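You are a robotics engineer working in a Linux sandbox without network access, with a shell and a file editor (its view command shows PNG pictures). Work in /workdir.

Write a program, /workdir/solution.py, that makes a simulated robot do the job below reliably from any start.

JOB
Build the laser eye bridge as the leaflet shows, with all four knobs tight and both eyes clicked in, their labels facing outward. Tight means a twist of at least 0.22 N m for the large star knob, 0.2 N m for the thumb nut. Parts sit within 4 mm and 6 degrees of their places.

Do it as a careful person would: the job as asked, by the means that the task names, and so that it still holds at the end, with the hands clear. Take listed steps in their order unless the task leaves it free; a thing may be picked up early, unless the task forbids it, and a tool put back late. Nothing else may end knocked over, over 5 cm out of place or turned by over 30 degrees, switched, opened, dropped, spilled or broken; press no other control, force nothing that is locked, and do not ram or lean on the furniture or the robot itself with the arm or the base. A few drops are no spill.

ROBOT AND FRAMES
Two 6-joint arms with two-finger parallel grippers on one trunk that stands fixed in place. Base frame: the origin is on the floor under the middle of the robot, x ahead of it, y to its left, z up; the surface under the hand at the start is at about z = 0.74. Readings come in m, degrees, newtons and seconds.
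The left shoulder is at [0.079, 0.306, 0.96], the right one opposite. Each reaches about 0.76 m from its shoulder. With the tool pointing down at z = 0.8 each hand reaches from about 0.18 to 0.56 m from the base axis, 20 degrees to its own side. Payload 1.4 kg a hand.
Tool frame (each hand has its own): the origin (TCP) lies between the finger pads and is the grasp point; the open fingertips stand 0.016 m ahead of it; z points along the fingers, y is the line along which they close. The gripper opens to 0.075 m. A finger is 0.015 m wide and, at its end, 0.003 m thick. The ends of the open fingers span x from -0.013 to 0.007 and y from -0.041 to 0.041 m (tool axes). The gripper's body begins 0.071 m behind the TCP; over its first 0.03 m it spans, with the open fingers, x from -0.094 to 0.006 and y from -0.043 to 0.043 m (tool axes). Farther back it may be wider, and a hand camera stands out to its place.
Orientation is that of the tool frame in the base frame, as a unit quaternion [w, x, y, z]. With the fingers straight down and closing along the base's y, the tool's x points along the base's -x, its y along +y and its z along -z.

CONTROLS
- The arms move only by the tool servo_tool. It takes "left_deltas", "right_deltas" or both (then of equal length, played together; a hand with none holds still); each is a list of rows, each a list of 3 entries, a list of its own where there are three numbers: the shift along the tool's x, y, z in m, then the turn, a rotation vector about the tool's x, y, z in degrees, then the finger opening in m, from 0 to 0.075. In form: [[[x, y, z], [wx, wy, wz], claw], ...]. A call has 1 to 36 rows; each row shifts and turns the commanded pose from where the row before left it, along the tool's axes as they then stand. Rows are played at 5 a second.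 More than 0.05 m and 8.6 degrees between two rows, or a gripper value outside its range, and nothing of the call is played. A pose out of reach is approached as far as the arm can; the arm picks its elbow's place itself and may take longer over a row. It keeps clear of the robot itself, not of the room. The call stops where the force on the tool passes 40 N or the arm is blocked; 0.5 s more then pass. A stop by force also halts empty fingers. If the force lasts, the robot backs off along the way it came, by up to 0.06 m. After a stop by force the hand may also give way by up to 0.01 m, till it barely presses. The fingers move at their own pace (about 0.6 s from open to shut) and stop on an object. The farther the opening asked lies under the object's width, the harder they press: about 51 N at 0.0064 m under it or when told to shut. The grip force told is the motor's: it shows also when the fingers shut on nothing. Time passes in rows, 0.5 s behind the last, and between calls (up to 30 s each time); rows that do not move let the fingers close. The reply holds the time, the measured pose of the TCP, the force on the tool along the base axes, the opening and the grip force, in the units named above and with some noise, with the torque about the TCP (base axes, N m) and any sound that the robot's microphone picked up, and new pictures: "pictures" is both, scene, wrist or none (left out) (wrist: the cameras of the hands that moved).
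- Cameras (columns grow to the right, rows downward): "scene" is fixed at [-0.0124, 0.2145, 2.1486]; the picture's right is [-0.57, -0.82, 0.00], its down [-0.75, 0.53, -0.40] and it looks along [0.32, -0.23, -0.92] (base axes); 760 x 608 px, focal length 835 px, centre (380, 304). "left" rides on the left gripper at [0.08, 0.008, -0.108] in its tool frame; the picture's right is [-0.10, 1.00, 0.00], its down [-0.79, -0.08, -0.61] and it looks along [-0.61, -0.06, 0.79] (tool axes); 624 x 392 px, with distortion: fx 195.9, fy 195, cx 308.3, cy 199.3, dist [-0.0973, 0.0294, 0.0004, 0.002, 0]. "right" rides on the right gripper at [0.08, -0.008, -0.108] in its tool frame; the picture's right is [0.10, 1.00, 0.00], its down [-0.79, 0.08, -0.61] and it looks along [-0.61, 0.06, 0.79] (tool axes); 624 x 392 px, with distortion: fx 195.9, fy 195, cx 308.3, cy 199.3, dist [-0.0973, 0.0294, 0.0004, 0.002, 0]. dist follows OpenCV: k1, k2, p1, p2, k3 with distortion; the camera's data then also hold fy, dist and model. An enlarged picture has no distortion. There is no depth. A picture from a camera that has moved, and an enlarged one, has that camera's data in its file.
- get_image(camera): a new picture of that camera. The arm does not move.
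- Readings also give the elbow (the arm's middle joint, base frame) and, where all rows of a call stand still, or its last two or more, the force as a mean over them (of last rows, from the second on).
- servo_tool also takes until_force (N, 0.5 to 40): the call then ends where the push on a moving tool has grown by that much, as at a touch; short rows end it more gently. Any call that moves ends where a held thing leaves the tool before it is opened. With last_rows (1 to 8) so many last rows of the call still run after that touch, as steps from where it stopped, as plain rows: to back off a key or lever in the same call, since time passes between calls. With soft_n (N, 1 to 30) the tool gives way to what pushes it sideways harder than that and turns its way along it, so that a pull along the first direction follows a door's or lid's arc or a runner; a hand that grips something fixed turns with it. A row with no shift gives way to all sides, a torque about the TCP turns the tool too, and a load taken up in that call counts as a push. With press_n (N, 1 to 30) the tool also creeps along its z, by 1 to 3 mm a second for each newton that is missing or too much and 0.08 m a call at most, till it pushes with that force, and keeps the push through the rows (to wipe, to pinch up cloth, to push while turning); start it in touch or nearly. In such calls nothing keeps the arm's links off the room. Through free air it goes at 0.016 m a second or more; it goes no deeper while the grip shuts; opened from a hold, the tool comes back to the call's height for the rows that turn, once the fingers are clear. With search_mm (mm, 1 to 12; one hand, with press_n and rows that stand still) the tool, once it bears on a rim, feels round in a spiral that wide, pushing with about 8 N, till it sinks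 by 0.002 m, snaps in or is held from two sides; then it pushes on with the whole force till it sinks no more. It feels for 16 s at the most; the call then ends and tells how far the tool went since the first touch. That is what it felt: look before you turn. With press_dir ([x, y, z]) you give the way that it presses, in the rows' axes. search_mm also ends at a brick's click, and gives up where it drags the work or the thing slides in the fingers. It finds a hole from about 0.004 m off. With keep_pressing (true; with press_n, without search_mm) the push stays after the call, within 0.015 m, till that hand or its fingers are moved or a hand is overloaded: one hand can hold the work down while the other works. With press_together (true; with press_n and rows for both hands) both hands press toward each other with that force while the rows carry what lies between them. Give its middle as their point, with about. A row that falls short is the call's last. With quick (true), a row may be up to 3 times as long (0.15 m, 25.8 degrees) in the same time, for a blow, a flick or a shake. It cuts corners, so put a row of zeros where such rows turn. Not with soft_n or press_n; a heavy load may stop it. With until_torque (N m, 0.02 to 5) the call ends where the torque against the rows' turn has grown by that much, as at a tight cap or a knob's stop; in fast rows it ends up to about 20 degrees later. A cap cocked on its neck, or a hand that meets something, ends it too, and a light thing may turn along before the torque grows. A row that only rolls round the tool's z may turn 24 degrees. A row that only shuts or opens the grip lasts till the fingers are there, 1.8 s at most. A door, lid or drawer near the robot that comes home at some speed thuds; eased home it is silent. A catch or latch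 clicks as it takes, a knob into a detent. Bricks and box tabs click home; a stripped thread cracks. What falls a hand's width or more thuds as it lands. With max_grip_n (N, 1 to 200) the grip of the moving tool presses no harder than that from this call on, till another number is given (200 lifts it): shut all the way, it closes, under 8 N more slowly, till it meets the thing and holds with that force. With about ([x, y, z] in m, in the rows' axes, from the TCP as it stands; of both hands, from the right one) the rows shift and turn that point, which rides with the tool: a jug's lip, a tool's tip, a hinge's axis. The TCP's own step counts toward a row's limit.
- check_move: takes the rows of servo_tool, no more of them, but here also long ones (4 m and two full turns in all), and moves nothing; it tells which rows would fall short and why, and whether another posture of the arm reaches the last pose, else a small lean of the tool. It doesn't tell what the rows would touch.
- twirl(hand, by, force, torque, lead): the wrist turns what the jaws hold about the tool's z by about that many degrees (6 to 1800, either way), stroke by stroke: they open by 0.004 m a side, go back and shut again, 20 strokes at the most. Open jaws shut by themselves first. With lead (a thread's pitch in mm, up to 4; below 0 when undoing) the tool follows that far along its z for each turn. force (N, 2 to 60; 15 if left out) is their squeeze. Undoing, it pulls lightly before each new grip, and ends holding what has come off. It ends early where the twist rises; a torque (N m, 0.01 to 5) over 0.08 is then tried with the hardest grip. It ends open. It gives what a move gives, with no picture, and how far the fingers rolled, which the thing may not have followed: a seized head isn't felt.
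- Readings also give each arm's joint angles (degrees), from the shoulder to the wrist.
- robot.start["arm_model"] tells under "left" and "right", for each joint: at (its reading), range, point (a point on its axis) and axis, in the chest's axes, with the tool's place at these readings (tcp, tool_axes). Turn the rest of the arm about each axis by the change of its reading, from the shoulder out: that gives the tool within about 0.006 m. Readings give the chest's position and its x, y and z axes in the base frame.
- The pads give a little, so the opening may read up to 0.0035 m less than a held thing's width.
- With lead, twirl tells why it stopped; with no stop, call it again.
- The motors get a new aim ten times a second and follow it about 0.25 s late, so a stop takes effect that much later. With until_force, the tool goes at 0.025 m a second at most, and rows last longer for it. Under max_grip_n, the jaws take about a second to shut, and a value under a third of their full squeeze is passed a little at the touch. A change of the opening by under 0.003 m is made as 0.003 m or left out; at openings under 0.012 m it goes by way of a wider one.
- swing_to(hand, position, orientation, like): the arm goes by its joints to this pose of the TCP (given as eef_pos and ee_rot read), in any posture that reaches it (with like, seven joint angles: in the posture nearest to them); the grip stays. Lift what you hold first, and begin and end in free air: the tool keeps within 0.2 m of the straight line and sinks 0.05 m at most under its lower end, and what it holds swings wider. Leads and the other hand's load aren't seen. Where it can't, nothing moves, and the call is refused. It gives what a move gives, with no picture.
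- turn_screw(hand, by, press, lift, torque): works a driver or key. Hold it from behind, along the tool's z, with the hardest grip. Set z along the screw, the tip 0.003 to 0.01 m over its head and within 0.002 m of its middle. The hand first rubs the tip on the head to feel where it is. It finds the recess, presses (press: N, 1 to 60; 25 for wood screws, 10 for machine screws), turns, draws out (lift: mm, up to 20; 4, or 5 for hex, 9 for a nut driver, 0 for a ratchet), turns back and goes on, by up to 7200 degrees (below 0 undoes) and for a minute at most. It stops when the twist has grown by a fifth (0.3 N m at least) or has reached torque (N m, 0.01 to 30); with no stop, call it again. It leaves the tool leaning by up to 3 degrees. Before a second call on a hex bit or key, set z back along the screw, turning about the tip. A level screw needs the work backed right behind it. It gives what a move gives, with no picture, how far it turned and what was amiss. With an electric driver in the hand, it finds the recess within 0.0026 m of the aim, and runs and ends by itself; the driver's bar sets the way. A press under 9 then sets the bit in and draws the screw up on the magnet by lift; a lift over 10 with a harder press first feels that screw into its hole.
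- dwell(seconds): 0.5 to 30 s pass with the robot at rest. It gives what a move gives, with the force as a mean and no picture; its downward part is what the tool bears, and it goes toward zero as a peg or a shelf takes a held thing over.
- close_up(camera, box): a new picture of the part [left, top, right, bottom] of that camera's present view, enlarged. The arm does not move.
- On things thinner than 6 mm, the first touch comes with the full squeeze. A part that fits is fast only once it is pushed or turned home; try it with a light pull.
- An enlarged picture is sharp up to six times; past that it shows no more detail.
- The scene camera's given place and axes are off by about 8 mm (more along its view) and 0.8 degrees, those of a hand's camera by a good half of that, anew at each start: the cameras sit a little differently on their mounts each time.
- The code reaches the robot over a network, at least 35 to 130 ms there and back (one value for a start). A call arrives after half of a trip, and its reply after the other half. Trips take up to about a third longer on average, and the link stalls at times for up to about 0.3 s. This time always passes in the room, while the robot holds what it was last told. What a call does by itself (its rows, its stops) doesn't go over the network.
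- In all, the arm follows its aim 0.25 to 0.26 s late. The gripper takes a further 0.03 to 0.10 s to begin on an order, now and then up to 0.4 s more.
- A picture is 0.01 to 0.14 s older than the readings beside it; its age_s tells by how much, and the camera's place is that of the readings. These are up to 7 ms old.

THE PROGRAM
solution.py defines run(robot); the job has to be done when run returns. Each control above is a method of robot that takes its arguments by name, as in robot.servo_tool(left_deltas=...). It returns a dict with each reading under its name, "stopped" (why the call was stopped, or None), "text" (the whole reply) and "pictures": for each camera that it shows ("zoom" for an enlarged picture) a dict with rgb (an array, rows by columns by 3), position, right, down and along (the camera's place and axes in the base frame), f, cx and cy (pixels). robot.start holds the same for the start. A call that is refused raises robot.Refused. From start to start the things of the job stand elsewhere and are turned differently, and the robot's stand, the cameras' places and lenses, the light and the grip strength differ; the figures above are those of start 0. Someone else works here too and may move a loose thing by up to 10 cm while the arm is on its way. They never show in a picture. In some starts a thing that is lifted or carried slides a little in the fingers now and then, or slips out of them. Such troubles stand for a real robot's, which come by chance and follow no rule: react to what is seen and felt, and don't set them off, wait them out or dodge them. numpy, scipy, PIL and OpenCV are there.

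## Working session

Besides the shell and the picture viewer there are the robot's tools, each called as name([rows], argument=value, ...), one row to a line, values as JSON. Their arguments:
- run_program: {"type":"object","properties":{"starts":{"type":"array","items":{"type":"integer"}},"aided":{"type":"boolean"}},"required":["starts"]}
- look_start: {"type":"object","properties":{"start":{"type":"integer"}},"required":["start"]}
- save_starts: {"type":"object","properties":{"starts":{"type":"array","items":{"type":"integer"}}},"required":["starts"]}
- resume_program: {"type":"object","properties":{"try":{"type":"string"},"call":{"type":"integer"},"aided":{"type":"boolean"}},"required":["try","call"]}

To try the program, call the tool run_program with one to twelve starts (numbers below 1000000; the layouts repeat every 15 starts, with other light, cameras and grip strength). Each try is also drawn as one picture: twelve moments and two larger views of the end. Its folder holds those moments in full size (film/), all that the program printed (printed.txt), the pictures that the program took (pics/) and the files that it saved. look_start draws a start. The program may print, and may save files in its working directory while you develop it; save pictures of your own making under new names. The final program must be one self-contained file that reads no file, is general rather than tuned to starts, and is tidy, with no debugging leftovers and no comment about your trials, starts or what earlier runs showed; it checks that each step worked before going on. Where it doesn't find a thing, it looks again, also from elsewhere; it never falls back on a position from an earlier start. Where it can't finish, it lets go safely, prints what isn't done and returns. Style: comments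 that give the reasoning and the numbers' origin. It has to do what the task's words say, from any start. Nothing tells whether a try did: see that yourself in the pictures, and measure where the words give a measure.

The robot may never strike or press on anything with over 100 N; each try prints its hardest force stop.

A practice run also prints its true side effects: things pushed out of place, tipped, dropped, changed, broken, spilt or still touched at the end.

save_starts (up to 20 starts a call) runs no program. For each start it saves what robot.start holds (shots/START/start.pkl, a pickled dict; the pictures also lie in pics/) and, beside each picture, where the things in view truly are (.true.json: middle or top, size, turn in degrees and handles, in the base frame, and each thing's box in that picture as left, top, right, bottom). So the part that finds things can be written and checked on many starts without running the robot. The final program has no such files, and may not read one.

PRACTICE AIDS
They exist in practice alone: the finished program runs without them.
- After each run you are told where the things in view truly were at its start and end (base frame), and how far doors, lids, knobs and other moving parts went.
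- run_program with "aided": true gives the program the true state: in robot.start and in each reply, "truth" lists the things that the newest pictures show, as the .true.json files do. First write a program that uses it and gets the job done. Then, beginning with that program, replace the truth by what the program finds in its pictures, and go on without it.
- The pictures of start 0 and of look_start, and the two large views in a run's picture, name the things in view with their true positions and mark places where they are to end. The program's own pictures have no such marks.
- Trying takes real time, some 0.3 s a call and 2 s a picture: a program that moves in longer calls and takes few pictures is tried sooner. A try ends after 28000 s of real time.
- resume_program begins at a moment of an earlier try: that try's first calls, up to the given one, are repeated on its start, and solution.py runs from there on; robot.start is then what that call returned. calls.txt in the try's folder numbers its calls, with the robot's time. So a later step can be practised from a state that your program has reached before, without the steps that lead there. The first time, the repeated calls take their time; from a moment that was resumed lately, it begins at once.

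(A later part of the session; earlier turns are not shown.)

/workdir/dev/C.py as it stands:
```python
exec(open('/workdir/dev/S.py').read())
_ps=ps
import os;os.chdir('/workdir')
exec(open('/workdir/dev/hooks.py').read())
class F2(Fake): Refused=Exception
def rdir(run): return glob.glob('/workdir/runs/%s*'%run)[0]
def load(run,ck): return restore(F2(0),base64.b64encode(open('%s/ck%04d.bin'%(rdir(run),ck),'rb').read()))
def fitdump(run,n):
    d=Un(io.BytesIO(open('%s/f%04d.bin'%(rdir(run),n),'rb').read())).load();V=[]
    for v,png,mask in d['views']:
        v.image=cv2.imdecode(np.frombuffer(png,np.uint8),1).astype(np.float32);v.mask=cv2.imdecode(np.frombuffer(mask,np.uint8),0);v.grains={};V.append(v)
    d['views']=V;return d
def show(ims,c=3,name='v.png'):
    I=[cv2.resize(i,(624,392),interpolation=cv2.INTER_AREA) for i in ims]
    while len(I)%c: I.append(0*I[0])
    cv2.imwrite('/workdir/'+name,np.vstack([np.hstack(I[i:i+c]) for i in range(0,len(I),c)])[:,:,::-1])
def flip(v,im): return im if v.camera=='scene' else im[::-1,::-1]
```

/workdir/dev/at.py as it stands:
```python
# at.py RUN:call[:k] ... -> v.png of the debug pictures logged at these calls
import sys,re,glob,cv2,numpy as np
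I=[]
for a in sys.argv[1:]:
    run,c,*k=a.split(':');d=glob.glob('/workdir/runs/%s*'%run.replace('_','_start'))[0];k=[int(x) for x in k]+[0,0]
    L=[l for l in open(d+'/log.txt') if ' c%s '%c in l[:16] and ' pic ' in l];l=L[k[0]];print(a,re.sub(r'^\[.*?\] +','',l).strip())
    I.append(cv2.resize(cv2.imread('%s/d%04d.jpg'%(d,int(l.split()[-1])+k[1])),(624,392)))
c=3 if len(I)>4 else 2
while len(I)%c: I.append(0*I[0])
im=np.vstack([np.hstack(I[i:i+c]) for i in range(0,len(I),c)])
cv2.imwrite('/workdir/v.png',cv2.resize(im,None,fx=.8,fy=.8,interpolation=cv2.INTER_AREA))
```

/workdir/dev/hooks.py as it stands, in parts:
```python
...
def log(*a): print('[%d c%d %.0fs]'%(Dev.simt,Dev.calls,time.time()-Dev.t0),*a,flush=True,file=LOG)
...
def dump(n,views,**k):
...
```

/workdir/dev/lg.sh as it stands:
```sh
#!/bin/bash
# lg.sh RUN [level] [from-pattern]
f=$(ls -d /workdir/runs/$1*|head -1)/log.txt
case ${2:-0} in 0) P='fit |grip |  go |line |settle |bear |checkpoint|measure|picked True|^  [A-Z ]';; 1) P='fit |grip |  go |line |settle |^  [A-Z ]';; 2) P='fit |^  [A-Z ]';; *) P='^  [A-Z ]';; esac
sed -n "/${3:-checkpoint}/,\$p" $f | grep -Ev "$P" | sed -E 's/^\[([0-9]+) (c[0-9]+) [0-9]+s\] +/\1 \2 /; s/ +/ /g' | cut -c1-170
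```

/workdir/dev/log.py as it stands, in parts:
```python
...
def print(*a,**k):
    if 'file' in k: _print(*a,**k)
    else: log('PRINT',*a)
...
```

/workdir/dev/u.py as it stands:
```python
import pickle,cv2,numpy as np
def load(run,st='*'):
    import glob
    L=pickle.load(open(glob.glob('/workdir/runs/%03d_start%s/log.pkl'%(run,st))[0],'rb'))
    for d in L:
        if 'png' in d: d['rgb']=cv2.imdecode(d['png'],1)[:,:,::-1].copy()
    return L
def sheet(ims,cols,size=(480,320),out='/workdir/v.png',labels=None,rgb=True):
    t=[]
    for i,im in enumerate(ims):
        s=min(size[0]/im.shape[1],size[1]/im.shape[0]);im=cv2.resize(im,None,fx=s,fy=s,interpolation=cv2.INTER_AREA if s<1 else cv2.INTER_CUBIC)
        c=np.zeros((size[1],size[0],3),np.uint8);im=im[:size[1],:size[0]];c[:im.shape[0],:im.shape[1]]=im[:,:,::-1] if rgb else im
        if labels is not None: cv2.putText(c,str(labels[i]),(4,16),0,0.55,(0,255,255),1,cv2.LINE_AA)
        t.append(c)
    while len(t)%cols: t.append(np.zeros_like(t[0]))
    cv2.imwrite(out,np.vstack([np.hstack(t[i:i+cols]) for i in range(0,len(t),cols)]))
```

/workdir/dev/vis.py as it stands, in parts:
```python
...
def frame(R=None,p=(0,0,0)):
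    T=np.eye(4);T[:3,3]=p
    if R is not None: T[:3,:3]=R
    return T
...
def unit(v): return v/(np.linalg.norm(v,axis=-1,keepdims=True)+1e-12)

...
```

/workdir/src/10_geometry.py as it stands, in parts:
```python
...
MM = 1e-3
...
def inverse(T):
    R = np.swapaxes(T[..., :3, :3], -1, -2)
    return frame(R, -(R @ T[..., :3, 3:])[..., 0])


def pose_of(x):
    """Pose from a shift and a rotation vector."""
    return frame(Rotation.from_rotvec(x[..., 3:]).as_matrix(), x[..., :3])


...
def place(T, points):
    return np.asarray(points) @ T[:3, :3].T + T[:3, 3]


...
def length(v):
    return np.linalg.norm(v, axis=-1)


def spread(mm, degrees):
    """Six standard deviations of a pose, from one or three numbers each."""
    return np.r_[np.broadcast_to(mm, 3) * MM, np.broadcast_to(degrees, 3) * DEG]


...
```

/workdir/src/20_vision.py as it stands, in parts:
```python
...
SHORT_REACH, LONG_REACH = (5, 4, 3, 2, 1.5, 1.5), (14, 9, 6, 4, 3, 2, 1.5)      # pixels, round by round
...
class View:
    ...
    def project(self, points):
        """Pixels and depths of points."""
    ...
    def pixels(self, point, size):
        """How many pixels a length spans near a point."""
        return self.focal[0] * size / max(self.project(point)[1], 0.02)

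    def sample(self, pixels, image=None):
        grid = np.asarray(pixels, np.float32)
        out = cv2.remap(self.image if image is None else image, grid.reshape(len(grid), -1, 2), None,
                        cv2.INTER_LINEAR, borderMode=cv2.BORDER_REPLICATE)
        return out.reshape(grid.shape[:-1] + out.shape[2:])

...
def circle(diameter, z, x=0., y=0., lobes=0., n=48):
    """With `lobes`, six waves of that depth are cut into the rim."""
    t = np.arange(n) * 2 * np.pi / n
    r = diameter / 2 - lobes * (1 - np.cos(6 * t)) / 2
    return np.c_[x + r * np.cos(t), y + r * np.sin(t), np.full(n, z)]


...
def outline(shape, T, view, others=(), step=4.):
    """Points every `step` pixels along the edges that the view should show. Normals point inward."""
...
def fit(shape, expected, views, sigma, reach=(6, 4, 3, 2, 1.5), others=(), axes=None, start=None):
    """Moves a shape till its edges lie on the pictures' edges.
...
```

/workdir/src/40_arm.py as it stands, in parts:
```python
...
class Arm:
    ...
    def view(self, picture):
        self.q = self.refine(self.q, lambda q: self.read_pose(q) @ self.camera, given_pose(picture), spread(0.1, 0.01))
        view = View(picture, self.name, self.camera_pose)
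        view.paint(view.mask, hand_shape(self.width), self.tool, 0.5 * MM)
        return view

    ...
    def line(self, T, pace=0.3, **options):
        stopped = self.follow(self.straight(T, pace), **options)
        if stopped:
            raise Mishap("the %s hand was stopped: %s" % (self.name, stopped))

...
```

```bash
cd /workdir; dev/lg.sh 034_start37 3 "c17[0-9] " | head -60; ls runs | tail -12
```

```text
350 c170 line err [0.82 -3.45 4.20 | -0.67 -0.45 -0.41] F [-5.0, 4.7, -0.9] sag [ 0.05 0.37 -0.45 -0.64 -0.17 -0.13]
355 c175 settle [1.52 -4.54 4.26 | -0.67 -0.45 -0.41] -> [-0.22 0.52 0.24 | 0.69 -0.35 -0.86] True 5
355 c177 fit post q 0.68 n 168 [-0.12 0.17 0.10 | 0.17 0.22 -0.19] pic 51
355 c178 fit post q 0.69 n 256 [-0.09 0.13 0.06 | 0.23 0.39 -0.23] pic 53
355 c178 fit post q 0.00 n 0 [0.00 0.00 0.00 | -0.00 -0.00 0.00] pic 56
355 c178 fit post q 0.70 n 198 [4.12 -4.21 -3.68 | -0.33 -0.04 -0.81] pic 59
355 c178 fit post q 0.45 n 185 [-4.49 4.00 -2.31 | 2.47 3.71 2.93] pic 62
355 c178 fit post q 0.67 n 194 [-2.20 0.70 -6.17 | 2.82 3.56 -1.72] pic 65
355 c178 fit post q 0.68 n 249 [-13.58 11.08 7.88 | 6.49 8.38 -0.51] pic 68
355 c178 fit post q 0.66 n 185 [2.01 -0.94 -3.97 | 0.86 0.65 -0.10] pic 71
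355 c178 fit seat q 0.91 n 502 [1.09 -0.21 1.59 | -0.01 0.01 0.18] pic 74
355 c178 measure: part-home [1.58 -0.38 29.85 | -0.85 0.34 0.80] depth 25.9 seat-nominal [1.09 -0.21 1.59 | -0.01 0.01 0.18]
359 c180 settle [-0.91 -0.52 0.05 | 0.57 -0.58 -0.80] -> [0.29 0.20 0.82 | 0.56 -0.66 -0.25] True 2
359 c182 fit post q 0.67 n 173 [0.09 -0.03 0.32 | -0.16 -0.18 -0.07] pic 76
359 c183 fit post q 0.67 n 256 [0.22 -0.15 0.23 | -0.55 -0.52 -0.08] pic 78
359 c183 fit post q 0.00 n 0 [0.00 0.00 0.00 | -0.00 -0.00 -0.00] pic 81
359 c183 fit post q 0.77 n 193 [3.64 -3.75 -6.01 | 0.15 0.12 -1.81] pic 84
359 c183 fit post q 0.75 n 195 [-2.59 1.39 -9.13 | 3.19 3.75 -1.90] pic 87
359 c183 fit post q 0.44 n 179 [-4.23 3.86 -2.25 | 2.45 3.52 3.15] pic 90
359 c183 fit post q 0.79 n 196 [10.23 -9.02 -5.15 | -2.61 -3.05 -0.77] pic 93
359 c183 fit post q 0.35 n 162 [-7.09 4.92 -4.41 | 2.58 3.88 -1.27] pic 96
359 c183 fit seat q 0.89 n 509 [1.06 -0.33 2.09 | -0.01 0.01 0.19] pic 99
359 c183 measure: part-home [16.45 -15.37 -4.00 | -7.29 -7.22 -0.49] depth 25.9 seat-nominal [1.06 -0.33 2.09 | -0.01 0.01 0.19]
366 c184 line err [0.08 -0.11 2.85 | -0.03 -0.15 0.16] F [-5.7, 7.3, -3.6] sag [-0.08 0.34 -0.61 0.23 -0.26 -0.17]
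375 c192 settle [0.41 -0.16 2.86 | -0.03 -0.15 0.16] -> [0.27 0.10 0.66 | 0.12 -0.05 0.15] True 8
375 c194 fit post q 0.23 n 124 [0.24 -0.11 1.40 | -0.04 -0.14 -0.19] pic 101
375 c195 fit post q 0.27 n 205 [-0.07 0.15 1.96 | -0.28 -0.37 -0.14] pic 103
375 c195 fit post q 0.00 n 0 [0.00 0.00 0.00 | 0.00 0.00 -0.00] pic 106
375 c195 fit post q 0.48 n 96 [-11.91 11.60 -9.78 | 6.57 5.25 -0.98] pic 109
375 c195 fit post q 0.50 n 88 [-3.69 5.62 -6.24 | 3.10 2.42 0.69] pic 112
375 c195 fit post q 0.41 n 113 [-6.20 6.49 -3.42 | 4.48 1.20 -4.10] pic 115
375 c195 fit post q 0.52 n 103 [-3.92 4.51 -2.90 | 3.13 1.56 -0.40] pic 118
375 c195 fit post q 0.44 n 110 [-12.69 5.57 -11.98 | 3.87 7.44 -2.37] pic 121
375 c195 PRINT Step not done, as the post cannot be made out in the hand; trying again.
379 c197 line err [0.13 0.38 -1.56 | 0.15 0.16 0.02] F [-3.2, 4.3, -3.8] sag [-0.08 -0.26 -0.73 0.5 -0.26 -0.02]
379 c197 === checkpoint 197 post held
383 c198 go left [-50. 52. 48. 28. -11. -12.] err [ 0.09 -0.19 0.54 -0.22 0.18 0.36] 4s
383 c199 fit post q 0.41 n 98 [1.13 -0.87 0.58 | -0.49 -0.60 0.03] pic 124
383 c200 fit post q 0.45 n 186 [0.34 -0.24 1.57 | -0.61 -0.71 1.02] pic 125
383 c200 fit post q 0.00 n 0 [0.00 -0.00 0.00 | 0.00 -0.00 0.00] pic 127
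383 c200 fit post q 0.39 n 118 [-13.35 6.53 -7.22 | 3.34 7.04 -1.51] pic 129
383 c200 fit post q 0.46 n 102 [2.52 0.15 0.91 | -0.67 -0.65 2.67] pic 131
383 c200 fit post q 0.45 n 137 [-8.32 3.35 -3.13 | 1.71 5.00 -1.05] pic 133
383 c200 fit post q 0.49 n 104 [-2.35 4.97 -2.48 | 2.61 1.71 0.98] pic 135
383 c200 fit post q 0.51 n 103 [-2.01 4.10 -2.24 | 2.07 1.31 1.18] pic 137
383 c200 PRINT Step not done, as the post cannot be made out in the hand; trying again.
386 c201 === checkpoint 201 post held
390 c202 go left [-50. 52. 48. 28. -11. -12.] err [-0.04 -0.18 0.42 0.07 0.04 0.09] 4s
390 c203 fit post q 0.41 n 96 [0.92 -0.18 0.45 | -0.12 -0.25 -0.10] pic 139
390 c204 fit post q 0.44 n 177 [1.72 -1.03 1.14 | -2.05 -2.18 1.73] pic 140
390 c204 fit post q 0.00 n 0 [0.00 -0.00 0.00 | 0.00 -0.00 -0.00] pic 142
390 c204 fit post q 0.43 n 133 [-15.39 9.06 -5.94 | 4.15 7.88 -1.42] pic 144
390 c204 fit post q 0.47 n 103 [0.19 3.10 -0.01 | 1.40 0.28 0.90] pic 146
390 c204 fit post q 0.47 n 104 [-1.88 3.98 1.90 | 2.15 1.60 1.47] pic 148
390 c204 fit post q 0.47 n 107 [-3.70 5.27 -2.13 | 2.57 1.21 0.22] pic 150
390 c204 fit post q 0.45 n 142 [-8.42 3.73 -3.36 | 1.88 5.23 -0.94] pic 152
390 c204 PRINT Step not done, as the post cannot be made out in the hand; trying again.
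393 c205 === checkpoint 205 post held
396 c206 go left [-50. 52. 48. 28. -11. -12.] err [ 0.02 -0.18 -0.07 -0.11 -0.12 -0.24] 4s
396 c207 fit post q 0.38 n 101 [0.67 0.10 1.16 | -0.15 -0.29 -0.07] pic 154
030_start7
031_start2
032_start2
033_start2
034_start30
034_start31
034_start32
034_start33
034_start34
034_start35
034_start36
034_start37
```

```bash
cd /workdir; dev/lg.sh 034_start37 3 "PICK post" | head -32; python dev/at.py 034_37:177:0:0 034_37:178:0:0 034_37:183:5:0 034_37:194:0:0
```

```text
313 c152 PICK post [629.78 271.46 812.76] left cost 2.8 tilt 60 open 37 pinch [-0. -0. 88.]
325 c153 go right [-52. 5. 97. 69. -1. -7.] err [-0.22 -0.32 0.3 -0.18 -0.06 0.15] 12s
326 c154 grip 37.0 -> 36.7 0.0 moved [-0.41 -0.37 -0.56 | -0.17 -0.01 0.04]
330 c155 go left [ 6. 36. 88. 5. 37. 24.] err [-0.04 -0.39 0.62 0.52 0. 0.01] 17s
330 c156 fit post q 0.91 n 166 [-0.45 1.91 5.27 | 0.02 0.21 0.26] pic 42
333 c157 line err [-0.35 -2.03 -1.88 | 0.04 0.25 -0.14] F [2.5, 0.9, 0.1] sag [ 0.02 -0.05 0.27 -0.49 0.31 -0.19]
333 c158 fit post q 0.87 n 141 [0.45 -2.33 -0.67 | 0.36 0.21 0.34] pic 43
334 c159 line err [0.69 0.58 -1.35 | 0.35 0.12 0.33] F [0.9, 0.4, 1.9] sag [-0. 0. 0.23 -0.47 -0.05 -0.19]
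335 c160 settle [0.69 0.58 -1.35 | 0.35 0.12 0.33] -> [-0.50 0.59 -0.99 | -0.10 0.08 -0.28] True 1
335 c161 fit post q 0.82 n 124 [-0.95 0.05 4.65 | -0.07 0.11 -0.56] pic 44
337 c162 grip 0.0 -> 18.3 60.6 moved [0.00 -0.10 -0.21 | 0.00 -0.00 -0.01]
339 c163 line err [1.26 0.13 6.85 | -0.04 -0.23 0.09] F [-1.0, -0.1, -4.9] sag [ 0.01 -0.16 -0.2 0.29 -0.07 -0.26]
339 c164 fit post q 0.90 n 137 [0.92 -1.05 -0.41 | -1.42 -1.06 -0.40] pic 45
339 c164 picked True moved [-0.37 -0.92 -0.17 | -0.15 0.04 0.03] in hand pinch [-1.84 -2.03 89.03]
339 c164 === checkpoint 164 post held
345 c165 go left [-51. 47. 71. 2. -11. -10.] err [ 0.13 -0.92 0.69 0.13 0.22 -0.06] 6s
345 c166 fit post q 0.92 n 133 [-0.38 0.36 0.28 | 0.22 0.50 -0.19] pic 46
347 c167 line err [1.51 -1.27 0.97 | -0.37 -0.60 0.24] F [-0.9, 1.9, 0.1] sag [ 0.06 0.37 -0.32 -0.39 -0.27 -0.16]
347 c169 fit post q 0.83 n 229 [-1.42 1.33 1.07 | 0.99 1.00 -0.27] pic 47
347 c169 fit seat q 0.86 n 464 [1.72 0.60 1.52 | -0.01 0.00 0.29] pic 49
347 c169 measure: part-home [-13.51 2.93 34.49 | 1.31 1.61 -0.76] depth 25.9 seat-nominal [1.72 0.60 1.52 | -0.01 0.00 0.29]
350 c170 line err [0.82 -3.45 4.20 | -0.67 -0.45 -0.41] F [-5.0, 4.7, -0.9] sag [ 0.05 0.37 -0.45 -0.64 -0.17 -0.13]
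355 c175 settle [1.52 -4.54 4.26 | -0.67 -0.45 -0.41] -> [-0.22 0.52 0.24 | 0.69 -0.35 -0.86] True 5
355 c177 fit post q 0.68 n 168 [-0.12 0.17 0.10 | 0.17 0.22 -0.19] pic 51
355 c178 fit post q 0.69 n 256 [-0.09 0.13 0.06 | 0.23 0.39 -0.23] pic 53
355 c178 fit post q 0.00 n 0 [0.00 0.00 0.00 | -0.00 -0.00 0.00] pic 56
355 c178 fit post q 0.70 n 198 [4.12 -4.21 -3.68 | -0.33 -0.04 -0.81] pic 59
355 c178 fit post q 0.45 n 185 [-4.49 4.00 -2.31 | 2.47 3.71 2.93] pic 62
355 c178 fit post q 0.67 n 194 [-2.20 0.70 -6.17 | 2.82 3.56 -1.72] pic 65
355 c178 fit post q 0.68 n 249 [-13.58 11.08 7.88 | 6.49 8.38 -0.51] pic 68
355 c178 fit post q 0.66 n 185 [2.01 -0.94 -3.97 | 0.86 0.65 -0.10] pic 71
355 c178 fit seat q 0.91 n 502 [1.09 -0.21 1.59 | -0.01 0.01 0.18] pic 74
034_37:177:0:0 fit post q 0.68 n 168 [-0.12 0.17 0.10 | 0.17 0.22 -0.19] pic 51
034_37:178:0:0 fit post q 0.69 n 256 [-0.09 0.13 0.06 | 0.23 0.39 -0.23] pic 53
034_37:183:5:0 fit post q 0.79 n 196 [10.23 -9.02 -5.15 | -2.61 -3.05 -0.77] pic 93
034_37:194:0:0 fit post q 0.23 n 124 [0.24 -0.11 1.40 | -0.04 -0.14 -0.19] pic 101
```

View /workdir/v.png

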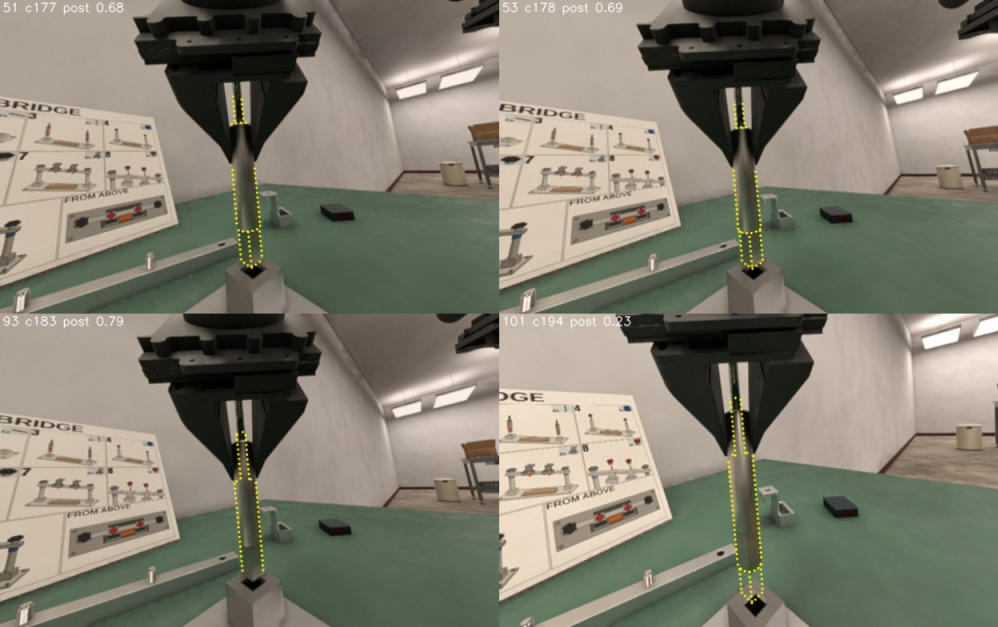

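```bash
cd /workdir; cat dev/S.py | head -20; ls runs/034_start3*/f*.bin | wc -l; du -sh runs; cat > dev/t27.py <<'EOF'
exec(open('/workdir/dev/C.py').read())
import re,collections
# quality statistics of first fits per kind
Q=collections.defaultdict(list)
for d in sorted(glob.glob('runs/034_*')):
    last=None
    for l in open(d+'/log.txt'):
        m=re.search(r' c(\d+) .*fit (.+) q ([\d.]+) n (\d+) .* pic (\d+)',l)
        if m:
            if m[1]!=last or m[2]=='seat': Q[m[2]].append((float(m[3]),d[5:],int(m[5]),int(m[1])))
            last=m[1]
for k,v in Q.items(): print(k,len(v),np.percentile([x[0] for x in v],[2,10,25,50,75]))
pickle.dump(dict(Q),open('/tmp/Q.pkl','wb'))
# noise
for run in range(30,38):
  out=[]
  for n in [x[2] for x in Q['spacer']+Q['post'] if x[1].endswith(str(run))][::7][:6]:
    v=fitdump('034_start%d'%run,n)['views'][0];im=v.image
    out.append('%s f%d %.1f/%.1f m%d'%(v.camera[0],v.focal[0],1.48*np.median(np.abs(im[:,1:]-im[:,:-1]))/1.41,1.48*np.median(np.abs(cv2.blur(im,(2,4))[:,2:]-cv2.blur(im,(2,4))[:,:-2])),np.median(im)))
  print(run,out)
EOF
python dev/t27.py
```

```text
import glob,sys,pickle,time,json
for f in sorted(glob.glob('/workdir/src/*.py')): exec(compile(open(f).read(),f,'exec'))
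sys.path.insert(0,'/workdir/dev')
from u import sheet
np.set_printoptions(suppress=True,precision=2,linewidth=200)
def draw(v,items,scale=1,others=(),col=(255,255,0),im=None):
    if im is None: im=cv2.resize(v.image.astype(np.uint8),None,fx=scale,fy=scale,interpolation=cv2.INTER_CUBIC)
    for sh,T in items:
        for p in outline(sh,T,v,others,3.5).pixels: cv2.circle(im,tuple(np.round(((p+.5)*scale-.5)*16).astype(int).tolist()),8,col,-1,cv2.LINE_AA,4)
    return im
def shot(st): return pickle.load(open('/workdir/shots/%d/start.pkl'%st,'rb'))
def truth(st):
    S={}
    for f in glob.glob('/workdir/shots/%d/pics/*.true.json'%st):
        J=json.load(open(f));J=J if isinstance(J,list) else J.get('things',J)
        for t in J: S[(t['name'],tuple(t['centre']))]=t
    return list(S.values())
class Fake:
    def __init__(s,st): s.start=shot(st)
def pic(run,n):
2065
1.8G	runs
reflector strip 91 [0.92 0.95 0.99 1.   1.  ]
seat 442 [0.47 0.62 0.67 0.74 0.84]
post 184 [0.36 0.42 0.68 0.78 0.85]
spacer 115 [0.8  0.87 0.93 0.98 1.  ]
cross bar 72 [0.74 0.76 0.77 0.81 0.87]
star knob 120 [0.64 0.7  0.76 0.87 0.96]
hanger 121 [0.23 0.79 0.84 0.87 0.91]
thumb nut 90 [0.65 0.77 0.86 0.91 0.94]
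laser eye 96 [0.22 0.52 0.7  0.87 0.93]
30 ['r f1085 1.0/0.7 m89', 'r f445 1.0/1.1 m122', 'l f418 2.1/2.4 m105', 'l f279 2.1/2.4 m142', 'l f295 2.1/1.9 m103']
31 ['l f1044 1.0/1.5 m67', 'l f383 2.1/2.0 m112', 'l f195 2.1/2.4 m126', 'l f300 2.1/2.0 m97']
32 ['r f1062 2.1/1.9 m73', 'r f413 2.1/2.6 m94', 'l f433 1.0/1.3 m106', 'l f284 1.0/1.3 m103', 'l f315 1.0/1.1 m104']
33 ['r f1137 1.0/1.1 m78', 'r f507 1.0/1.9 m103', 'l f390 2.1/2.6 m102', 'l f186 2.1/2.2 m141', 'l f286 2.1/2.2 m115', 'l f202 2.1/2.2 m118']
34 ['l f1122 1.0/0.9 m78', 'l f428 1.0/1.3 m124', 'l f446 1.0/1.5 m97', 'l f216 1.0/1.7 m125', 'l f297 1.0/1.3 m107', 'l f227 1.0/1.5 m108']
35 ['l f1125 1.0/0.9 m101', 'l f444 1.0/1.3 m113', 'l f674 1.0/1.1 m113', 'l f362 1.0/1.3 m126', 'l f215 1.0/1.3 m125', 'l f354 1.0/1.1 m118']
36 ['r f1114 1.0/1.1 m72', 'r f461 1.0/1.7 m112', 'l f380 1.0/1.3 m136', 'l f261 1.0/1.3 m134', 'l f342 1.0/0.9 m117', 'l f204 1.0/1.1 m125']
37 ['l f364 1.0/1.3 m117', 'l f188 1.0/1.3 m119', 'l f284 1.0/1.1 m105', 'l f199 1.0/1.3 m127', 'l f284 1.0/1.1 m104', 'l f199 1.0/1.3 m131']
```

```bash
cd /workdir; cat > dev/t28.py <<'EOF'
exec(open('/workdir/dev/C.py').read())
for run,n in (('034_start37',51),('034_start30',60),('034_start33',60),('034_start35',50)):
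    import os
    while not os.path.exists(rdir(run)+'/f%04d.bin'%n): n+=1
    v=fitdump(run,n)['views'][0];im=v.image
    b=cv2.blur(im,(2,3));d=(b[:,2:]-b[:,:-2]).reshape(-1,3);m=im[:,1:-1].reshape(-1,3).mean(1)
    ok=length(d)<4*np.median(length(d))
    print(run,np.cov(d[ok].T).round(1).tolist(),[ '%.1f'%np.median(length(d[(m>a)&(m<b)])) for a,b in((0,40),(40,80),(80,130),(130,200))])
EOF
python dev/t28.py; python dev/at.py 034_33:1359 034_35:1323 034_32:688 034_35:229
```

```text
034_start37 [[1.6, 1.2, 1.2], [1.2, 1.4, 1.2], [1.2, 1.2, 1.3]] ['1.5', '3.2', '1.4', '1.5']
034_start30 [[5.6, 4.8, 4.8], [4.8, 5.2, 4.8], [4.8, 4.8, 5.3]] ['2.9', '4.5', '2.9', '2.8']
034_start33 [[5.3, 4.2, 4.3], [4.2, 4.9, 4.3], [4.3, 4.3, 5.1]] ['3.0', '4.3', '2.9', '2.9']
034_start35 [[2.3, 1.7, 1.7], [1.7, 2.0, 1.7], [1.7, 1.7, 2.0]] ['1.7', '3.7', '1.7', '2.0']
034_33:1359 fit laser eye q 0.47 n 92 [-1.16 -0.18 1.69 | 0.13 0.02 0.10] pic 676
034_35:1323 fit laser eye q 0.46 n 99 [-0.63 -1.94 0.89 | -0.07 -0.02 0.16] pic 629
034_32:688 fit hanger q 0.33 n 187 [10.08 -3.95 1.51 | -0.27 0.03 -0.39] pic 315
034_35:229 fit post q 0.68 n 107 [0.32 2.40 1.76 | 0.13 0.06 1.17] pic 87
```

View /workdir/v.png

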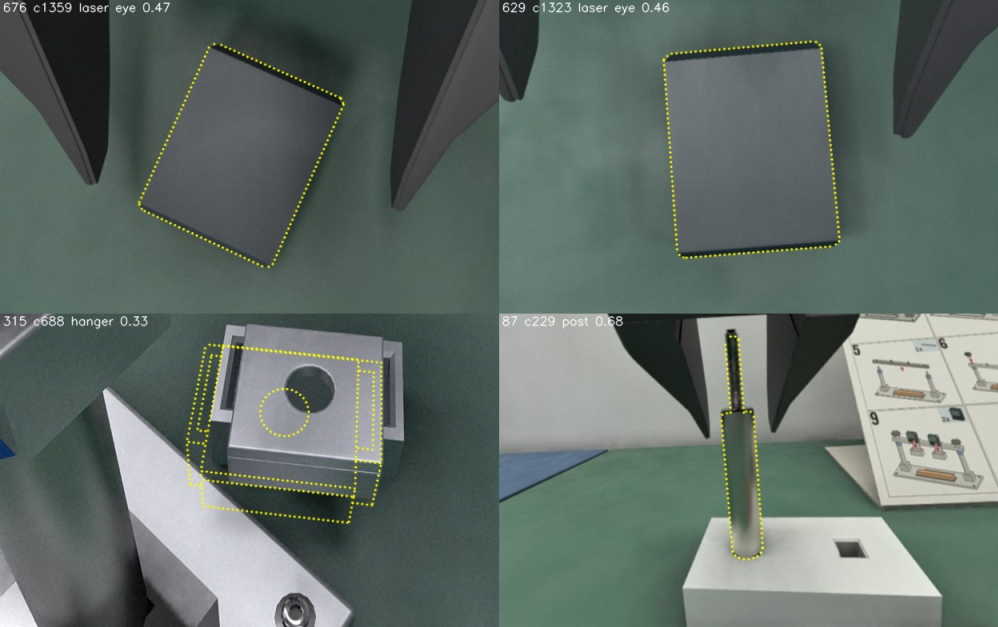

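```bash
cd /workdir; cat > dev/t29.py <<'EOF'
# benchmark right vs wrong fits
exec(open('/workdir/dev/C.py').read())
import collections,random
Q=pickle.load(open('/tmp/Q.pkl','rb'));random.seed(1)
def cases(k,n):
    v=[x for x in Q[k] if x[0]>=.44 and not (x[1].endswith('37') and x[3]>183)];v.sort();v=v[:n//3]+random.sample(v[n//3:],n-n//3);return v
old=nearest_edges
def make(K,along,thr,adapt,use_tint=True,full=20):
    W=np.array([unit([1,1,1]),K*unit([1,-2,1]),K*unit([1,0,-1])]).T
    def ne(view,line,reach):
        s = np.arange(-np.ceil(reach) - 2, np.ceil(reach) + 2.01, 0.5)
        across, al = line.normals[:, None, None], line.normals[:, None, None, ::-1] * [1, -1]
        profile = view.sample(line.pixels[:, None, None] + s[:, None, None] * across + np.array(along)[:, None] * al).mean(2)
        slope = (profile[:, 4:] + profile[:, 3:-1] - profile[:, 1:-3] - profile[:, :-4]) / 2
        w=slope@W
        rise=length(w)
        if use_tint: rise=rise*(((slope*line.tint[:,None]).sum(2)>=0)|(w[...,1]>np.abs(w[...,0])))
        if not hasattr(view,'noise'):
            b=cv2.blur(view.image,(2,3))[::3];view.noise=np.median(length(b[:,2::3]-b[:,:-2:3]))
        s, middle = s[3:-3], rise[:, 1:-1]
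        peak = (middle >= rise[:, :-2]) & (middle > rise[:, 2:])
        j = np.argmax(peak * np.sqrt(middle) * np.exp(-0.5 * (s / (0.8 * reach)) ** 2), 1)
        i = np.arange(len(j))
        a, b, c = rise[i, j], rise[i, j + 1], rise[i, j + 2]
        offset = s[j] + 0.25 * np.clip((a - c) / np.minimum(a - 2 * b + c, -1e-6), -1, 1)
        return offset, np.clip((b - thr-adapt*view.noise) / full, 0, 1) * peak[i, j]
    return ne
A3,A5=[-1.5,0,1.5],[-3,-1.5,0,1.5,3]
V={'old':old,'k3 5+1n':make(3,A5,5,1),'k3 3+2n':make(3,A5,3,2),'k2 3+1.5n':make(2,A5,3,1.5),'k3 8+1.5n':make(3,A5,8,1.5),'k4 6+2n':make(4,A5,6,2)}
if __name__=='__main__':
  for k in sys.argv[1:]:
    R=collections.defaultdict(list)
    for q,run,n,c in cases(k,18):
        d=fitdump(run,n);sh,T,vs,o=d['shape'],d['r'],d['views'],d['k'].get('others',())
        P=outline(sh,T,vs[0],o).points
        if len(P)<10: continue
        ax=frame(p=place(T,P.mean(0)))
        for name,f in V.items():
            nearest_edges=f;rng=np.random.default_rng(n)
            r=fit(sh,T,vs,spread(2,2),(3,2,1.5),o,ax).quality;w=[0]
            for _ in range(6):
                G=ax@pose_of(rng.normal(0,1,6)*spread(4,3))@inverse(ax)@T
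                x=fit(sh,G,vs,spread(5,5),LONG_REACH,o,ax)
                if length(vs[0].project(place(x.T,P))[0]-vs[0].project(place(T,P))[0]).mean()>6: w.append(x.quality)
            R[name].append((r,max(w)))
    for name,v in R.items():
        v=np.array(v);print('%-10s %-10s right'%(k,name),np.percentile(v[:,0],[0,15,50]),'wrong',np.percentile(v[:,1],[50,85,100]),'gap',np.percentile(v[:,0]-v[:,1],[0,15,50]),flush=True)
EOF
(python dev/t29.py post hanger > /tmp/a.txt &  python dev/t29.py "laser eye" "star knob" "cross bar" > /tmp/b.txt; wait); cat /tmp/a.txt /tmp/b.txt
```

```text
post       old        right [0.59 0.62 0.74] wrong [0.57 0.65 0.87] gap [-0.08  0.01  0.24]
post       k3 5+1n    right [0.58 0.62 0.76] wrong [0.49 0.66 0.82] gap [-0.07  0.05  0.23]
post       k3 3+2n    right [0.57 0.61 0.76] wrong [0.53 0.68 0.85] gap [-0.07  0.03  0.17]
post       k2 3+1.5n  right [0.57 0.61 0.75] wrong [0.5  0.68 0.86] gap [-0.07  0.    0.23]
post       k3 8+1.5n  right [0.52 0.6  0.71] wrong [0.41 0.62 0.8 ] gap [-0.05  0.08  0.24]
post       k4 6+2n    right [0.55 0.6  0.73] wrong [0.46 0.65 0.81] gap [-0.07  0.05  0.22]
hanger     old        right [0.73 0.78 0.86] wrong [0.61 0.7  0.75] gap [0.07 0.16 0.24]
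hanger     k3 5+1n    right [0.73 0.76 0.86] wrong [0.6  0.66 0.75] gap [0.12 0.18 0.24]
hanger     k3 3+2n    right [0.72 0.77 0.86] wrong [0.6  0.66 0.74] gap [0.12 0.18 0.24]
hanger     k2 3+1.5n  right [0.73 0.77 0.86] wrong [0.61 0.67 0.72] gap [0.1  0.19 0.25]
hanger     k3 8+1.5n  right [0.72 0.75 0.83] wrong [0.57 0.67 0.72] gap [0.08 0.17 0.27]
hanger     k4 6+2n    right [0.72 0.75 0.85] wrong [0.58 0.68 0.73] gap [0.05 0.17 0.27]
laser eye  old        right [0.42 0.47 0.72] wrong [0.49 0.6  0.8 ] gap [-0.37  0.    0.31]
laser eye  k3 5+1n    right [0.48 0.59 0.71] wrong [0.55 0.69 0.78] gap [-0.3   0.08  0.26]
laser eye  k3 3+2n    right [0.5  0.59 0.73] wrong [0.55 0.7  0.79] gap [-0.27  0.07  0.26]
laser eye  k2 3+1.5n  right [0.48 0.53 0.72] wrong [0.52 0.68 0.79] gap [-0.06  0.05  0.25]
laser eye  k3 8+1.5n  right [0.47 0.49 0.7 ] wrong [0.51 0.65 0.8 ] gap [-0.32  0.09  0.31]
laser eye  k4 6+2n    right [0.48 0.59 0.72] wrong [0.53 0.68 0.8 ] gap [-0.32  0.08  0.34]
star knob  old        right [0.6  0.64 0.82] wrong [0.36 0.5  0.56] gap [0.11 0.2  0.37]
star knob  k3 5+1n    right [0.59 0.64 0.83] wrong [0.38 0.54 0.65] gap [0.06 0.21 0.35]
star knob  k3 3+2n    right [0.59 0.63 0.83] wrong [0.38 0.54 0.65] gap [0.06 0.19 0.34]
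star knob  k2 3+1.5n  right [0.59 0.63 0.83] wrong [0.37 0.49 0.56] gap [0.12 0.23 0.36]
star knob  k3 8+1.5n  right [0.57 0.61 0.83] wrong [0.36 0.5  0.62] gap [0.04 0.23 0.37]
star knob  k4 6+2n    right [0.58 0.61 0.83] wrong [0.37 0.53 0.63] gap [0.05 0.19 0.35]
cross bar  old        right [0.72 0.74 0.79] wrong [0.4  0.56 0.72] gap [0.15 0.22 0.38]
cross bar  k3 5+1n    right [0.72 0.76 0.8 ] wrong [0.37 0.52 0.72] gap [0.15 0.32 0.43]
cross bar  k3 3+2n    right [0.71 0.76 0.8 ] wrong [0.38 0.55 0.74] gap [0.16 0.25 0.44]
cross bar  k2 3+1.5n  right [0.73 0.76 0.8 ] wrong [0.39 0.51 0.74] gap [0.19 0.27 0.41]
cross bar  k3 8+1.5n  right [0.62 0.68 0.74] wrong [0.36 0.53 0.73] gap [0.07 0.23 0.4 ]
cross bar  k4 6+2n    right [0.66 0.71 0.78] wrong [0.35 0.58 0.7 ] gap [0.1  0.22 0.42]
```

```bash
cd /workdir; cat > dev/t30.py <<'EOF'
__name__='x';exec(open('/workdir/dev/t29.py').read())
nearest_edges=V['k3 5+1n']
def marks(v,sh,T,o,label='',crop=True):
    L=outline(sh,T,v,o);off,cl=nearest_edges(v,L,1.5);off2,cl2=nearest_edges(v,L,4)
    lo,hi=L.pixels.min(0)-15,L.pixels.max(0)+15;s=min(624/(hi-lo)[0],392/(hi-lo)[1],5) if crop else 1;c=(lo+hi)/2 if crop else v.size/2
    im=cv2.warpAffine(v.image,np.array([[s,0,312-s*c[0]],[0,s,196-s*c[1]]]),(624,392),flags=cv2.INTER_CUBIC).clip(0,255).astype(np.uint8)
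    for p,a,b in zip(L.pixels,off,cl):
        cv2.circle(im,tuple(np.round(((p-c)*s+[312,196])*16).astype(int).tolist()),18,(255,255,0) if abs(a)<1 and b>0 else (255,0,0) if b>0 else (0,120,255),-1,cv2.LINE_AA,4)
    im=flip(v,im).copy();cv2.putText(im,label,(3,14),0,0.5,(255,255,255),1,cv2.LINE_AA);return im
I=[]
for k in sys.argv[1:]:
    for q,run,n,c in cases(k,18)[:6:2]:
        d=fitdump(run,n);sh,T,vs,o=d['shape'],d['r'],d['views'],d['k'].get('others',())
        P=outline(sh,T,vs[0],o).points;ax=frame(p=place(T,P.mean(0)))
        r=fit(sh,T,vs,spread(2,2),(3,2,1.5),o,ax);I.append(marks(vs[-1],sh,r.T,o,'%s c%d q%.2f'%(run,c,r.quality)))
show(I)
EOF
python dev/t30.py post "laser eye"
```

```text
(no output)
```

View /workdir/v.png

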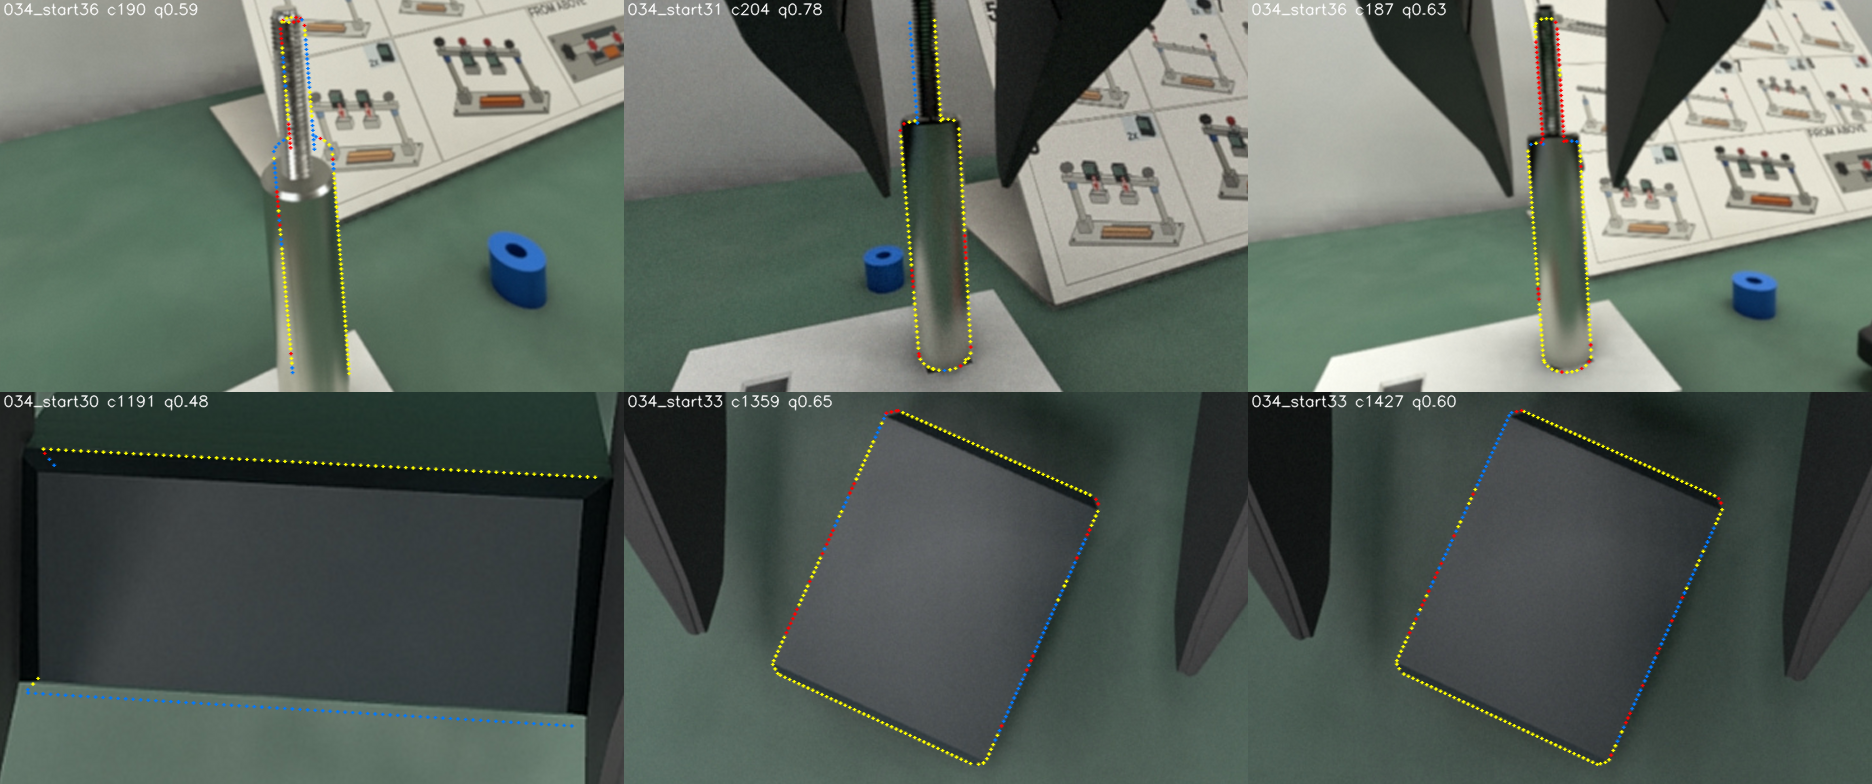

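```bash
cd /workdir; cat > /tmp/t.py <<'EOF'
exec(open('/workdir/dev/C.py').read())
for run,n in(('034_start33',676),('034_start35',629)):
    d=fitdump(run,n);sh,T,v=d['shape'],d['r'],d['views'][0];L=outline(sh,T,v)
    s=np.arange(-8,9)
    for sel in (L.points[:,0]>.0195,L.points[:,0]<-.0195):
        sel=sel&(np.abs(L.points[:,2]-.025)<.012)
        p=v.sample(L.pixels[sel][:,None]+s[:,None]*L.normals[sel][:,None]).mean(0)
        print((p@unit([1,1,1])).round(0).astype(int),(p@unit([1,-2,1])).round(0).astype(int),v.pixels(T[:3,3],MM))
EOF
python /tmp/t.py
```

```text
[144 144 143 144 144 144 144 147 153 158 159 159 159 159 159 160 160] [-7 -7 -7 -7 -7 -7 -6 -5 -3 -2 -1 -1 -1 -1 -1 -1 -1] 4.404056777934978
[ 97  93  88  85  82  80  80  89 105 112 113 114 114 115 116 117 118] [-8 -8 -8 -8 -8 -7 -7 -5 -4 -2 -1 -1 -1 -1 -1 -2 -1] 4.404056777934978
[176 175 173 171 170 169 170 175 185 191 192 192 191 191 190 190 189] [-8 -8 -8 -8 -8 -8 -7 -6 -5 -3 -2 -2 -2 -2 -2 -2 -2] 4.917216061686335
[112 111 110 109 108 107 109 128 155 169 171 170 170 171 171 171 171] [-6 -6 -6 -6 -6 -6 -5 -4 -4 -3 -2 -2 -2 -2 -2 -2 -2] 4.917216061686335
```

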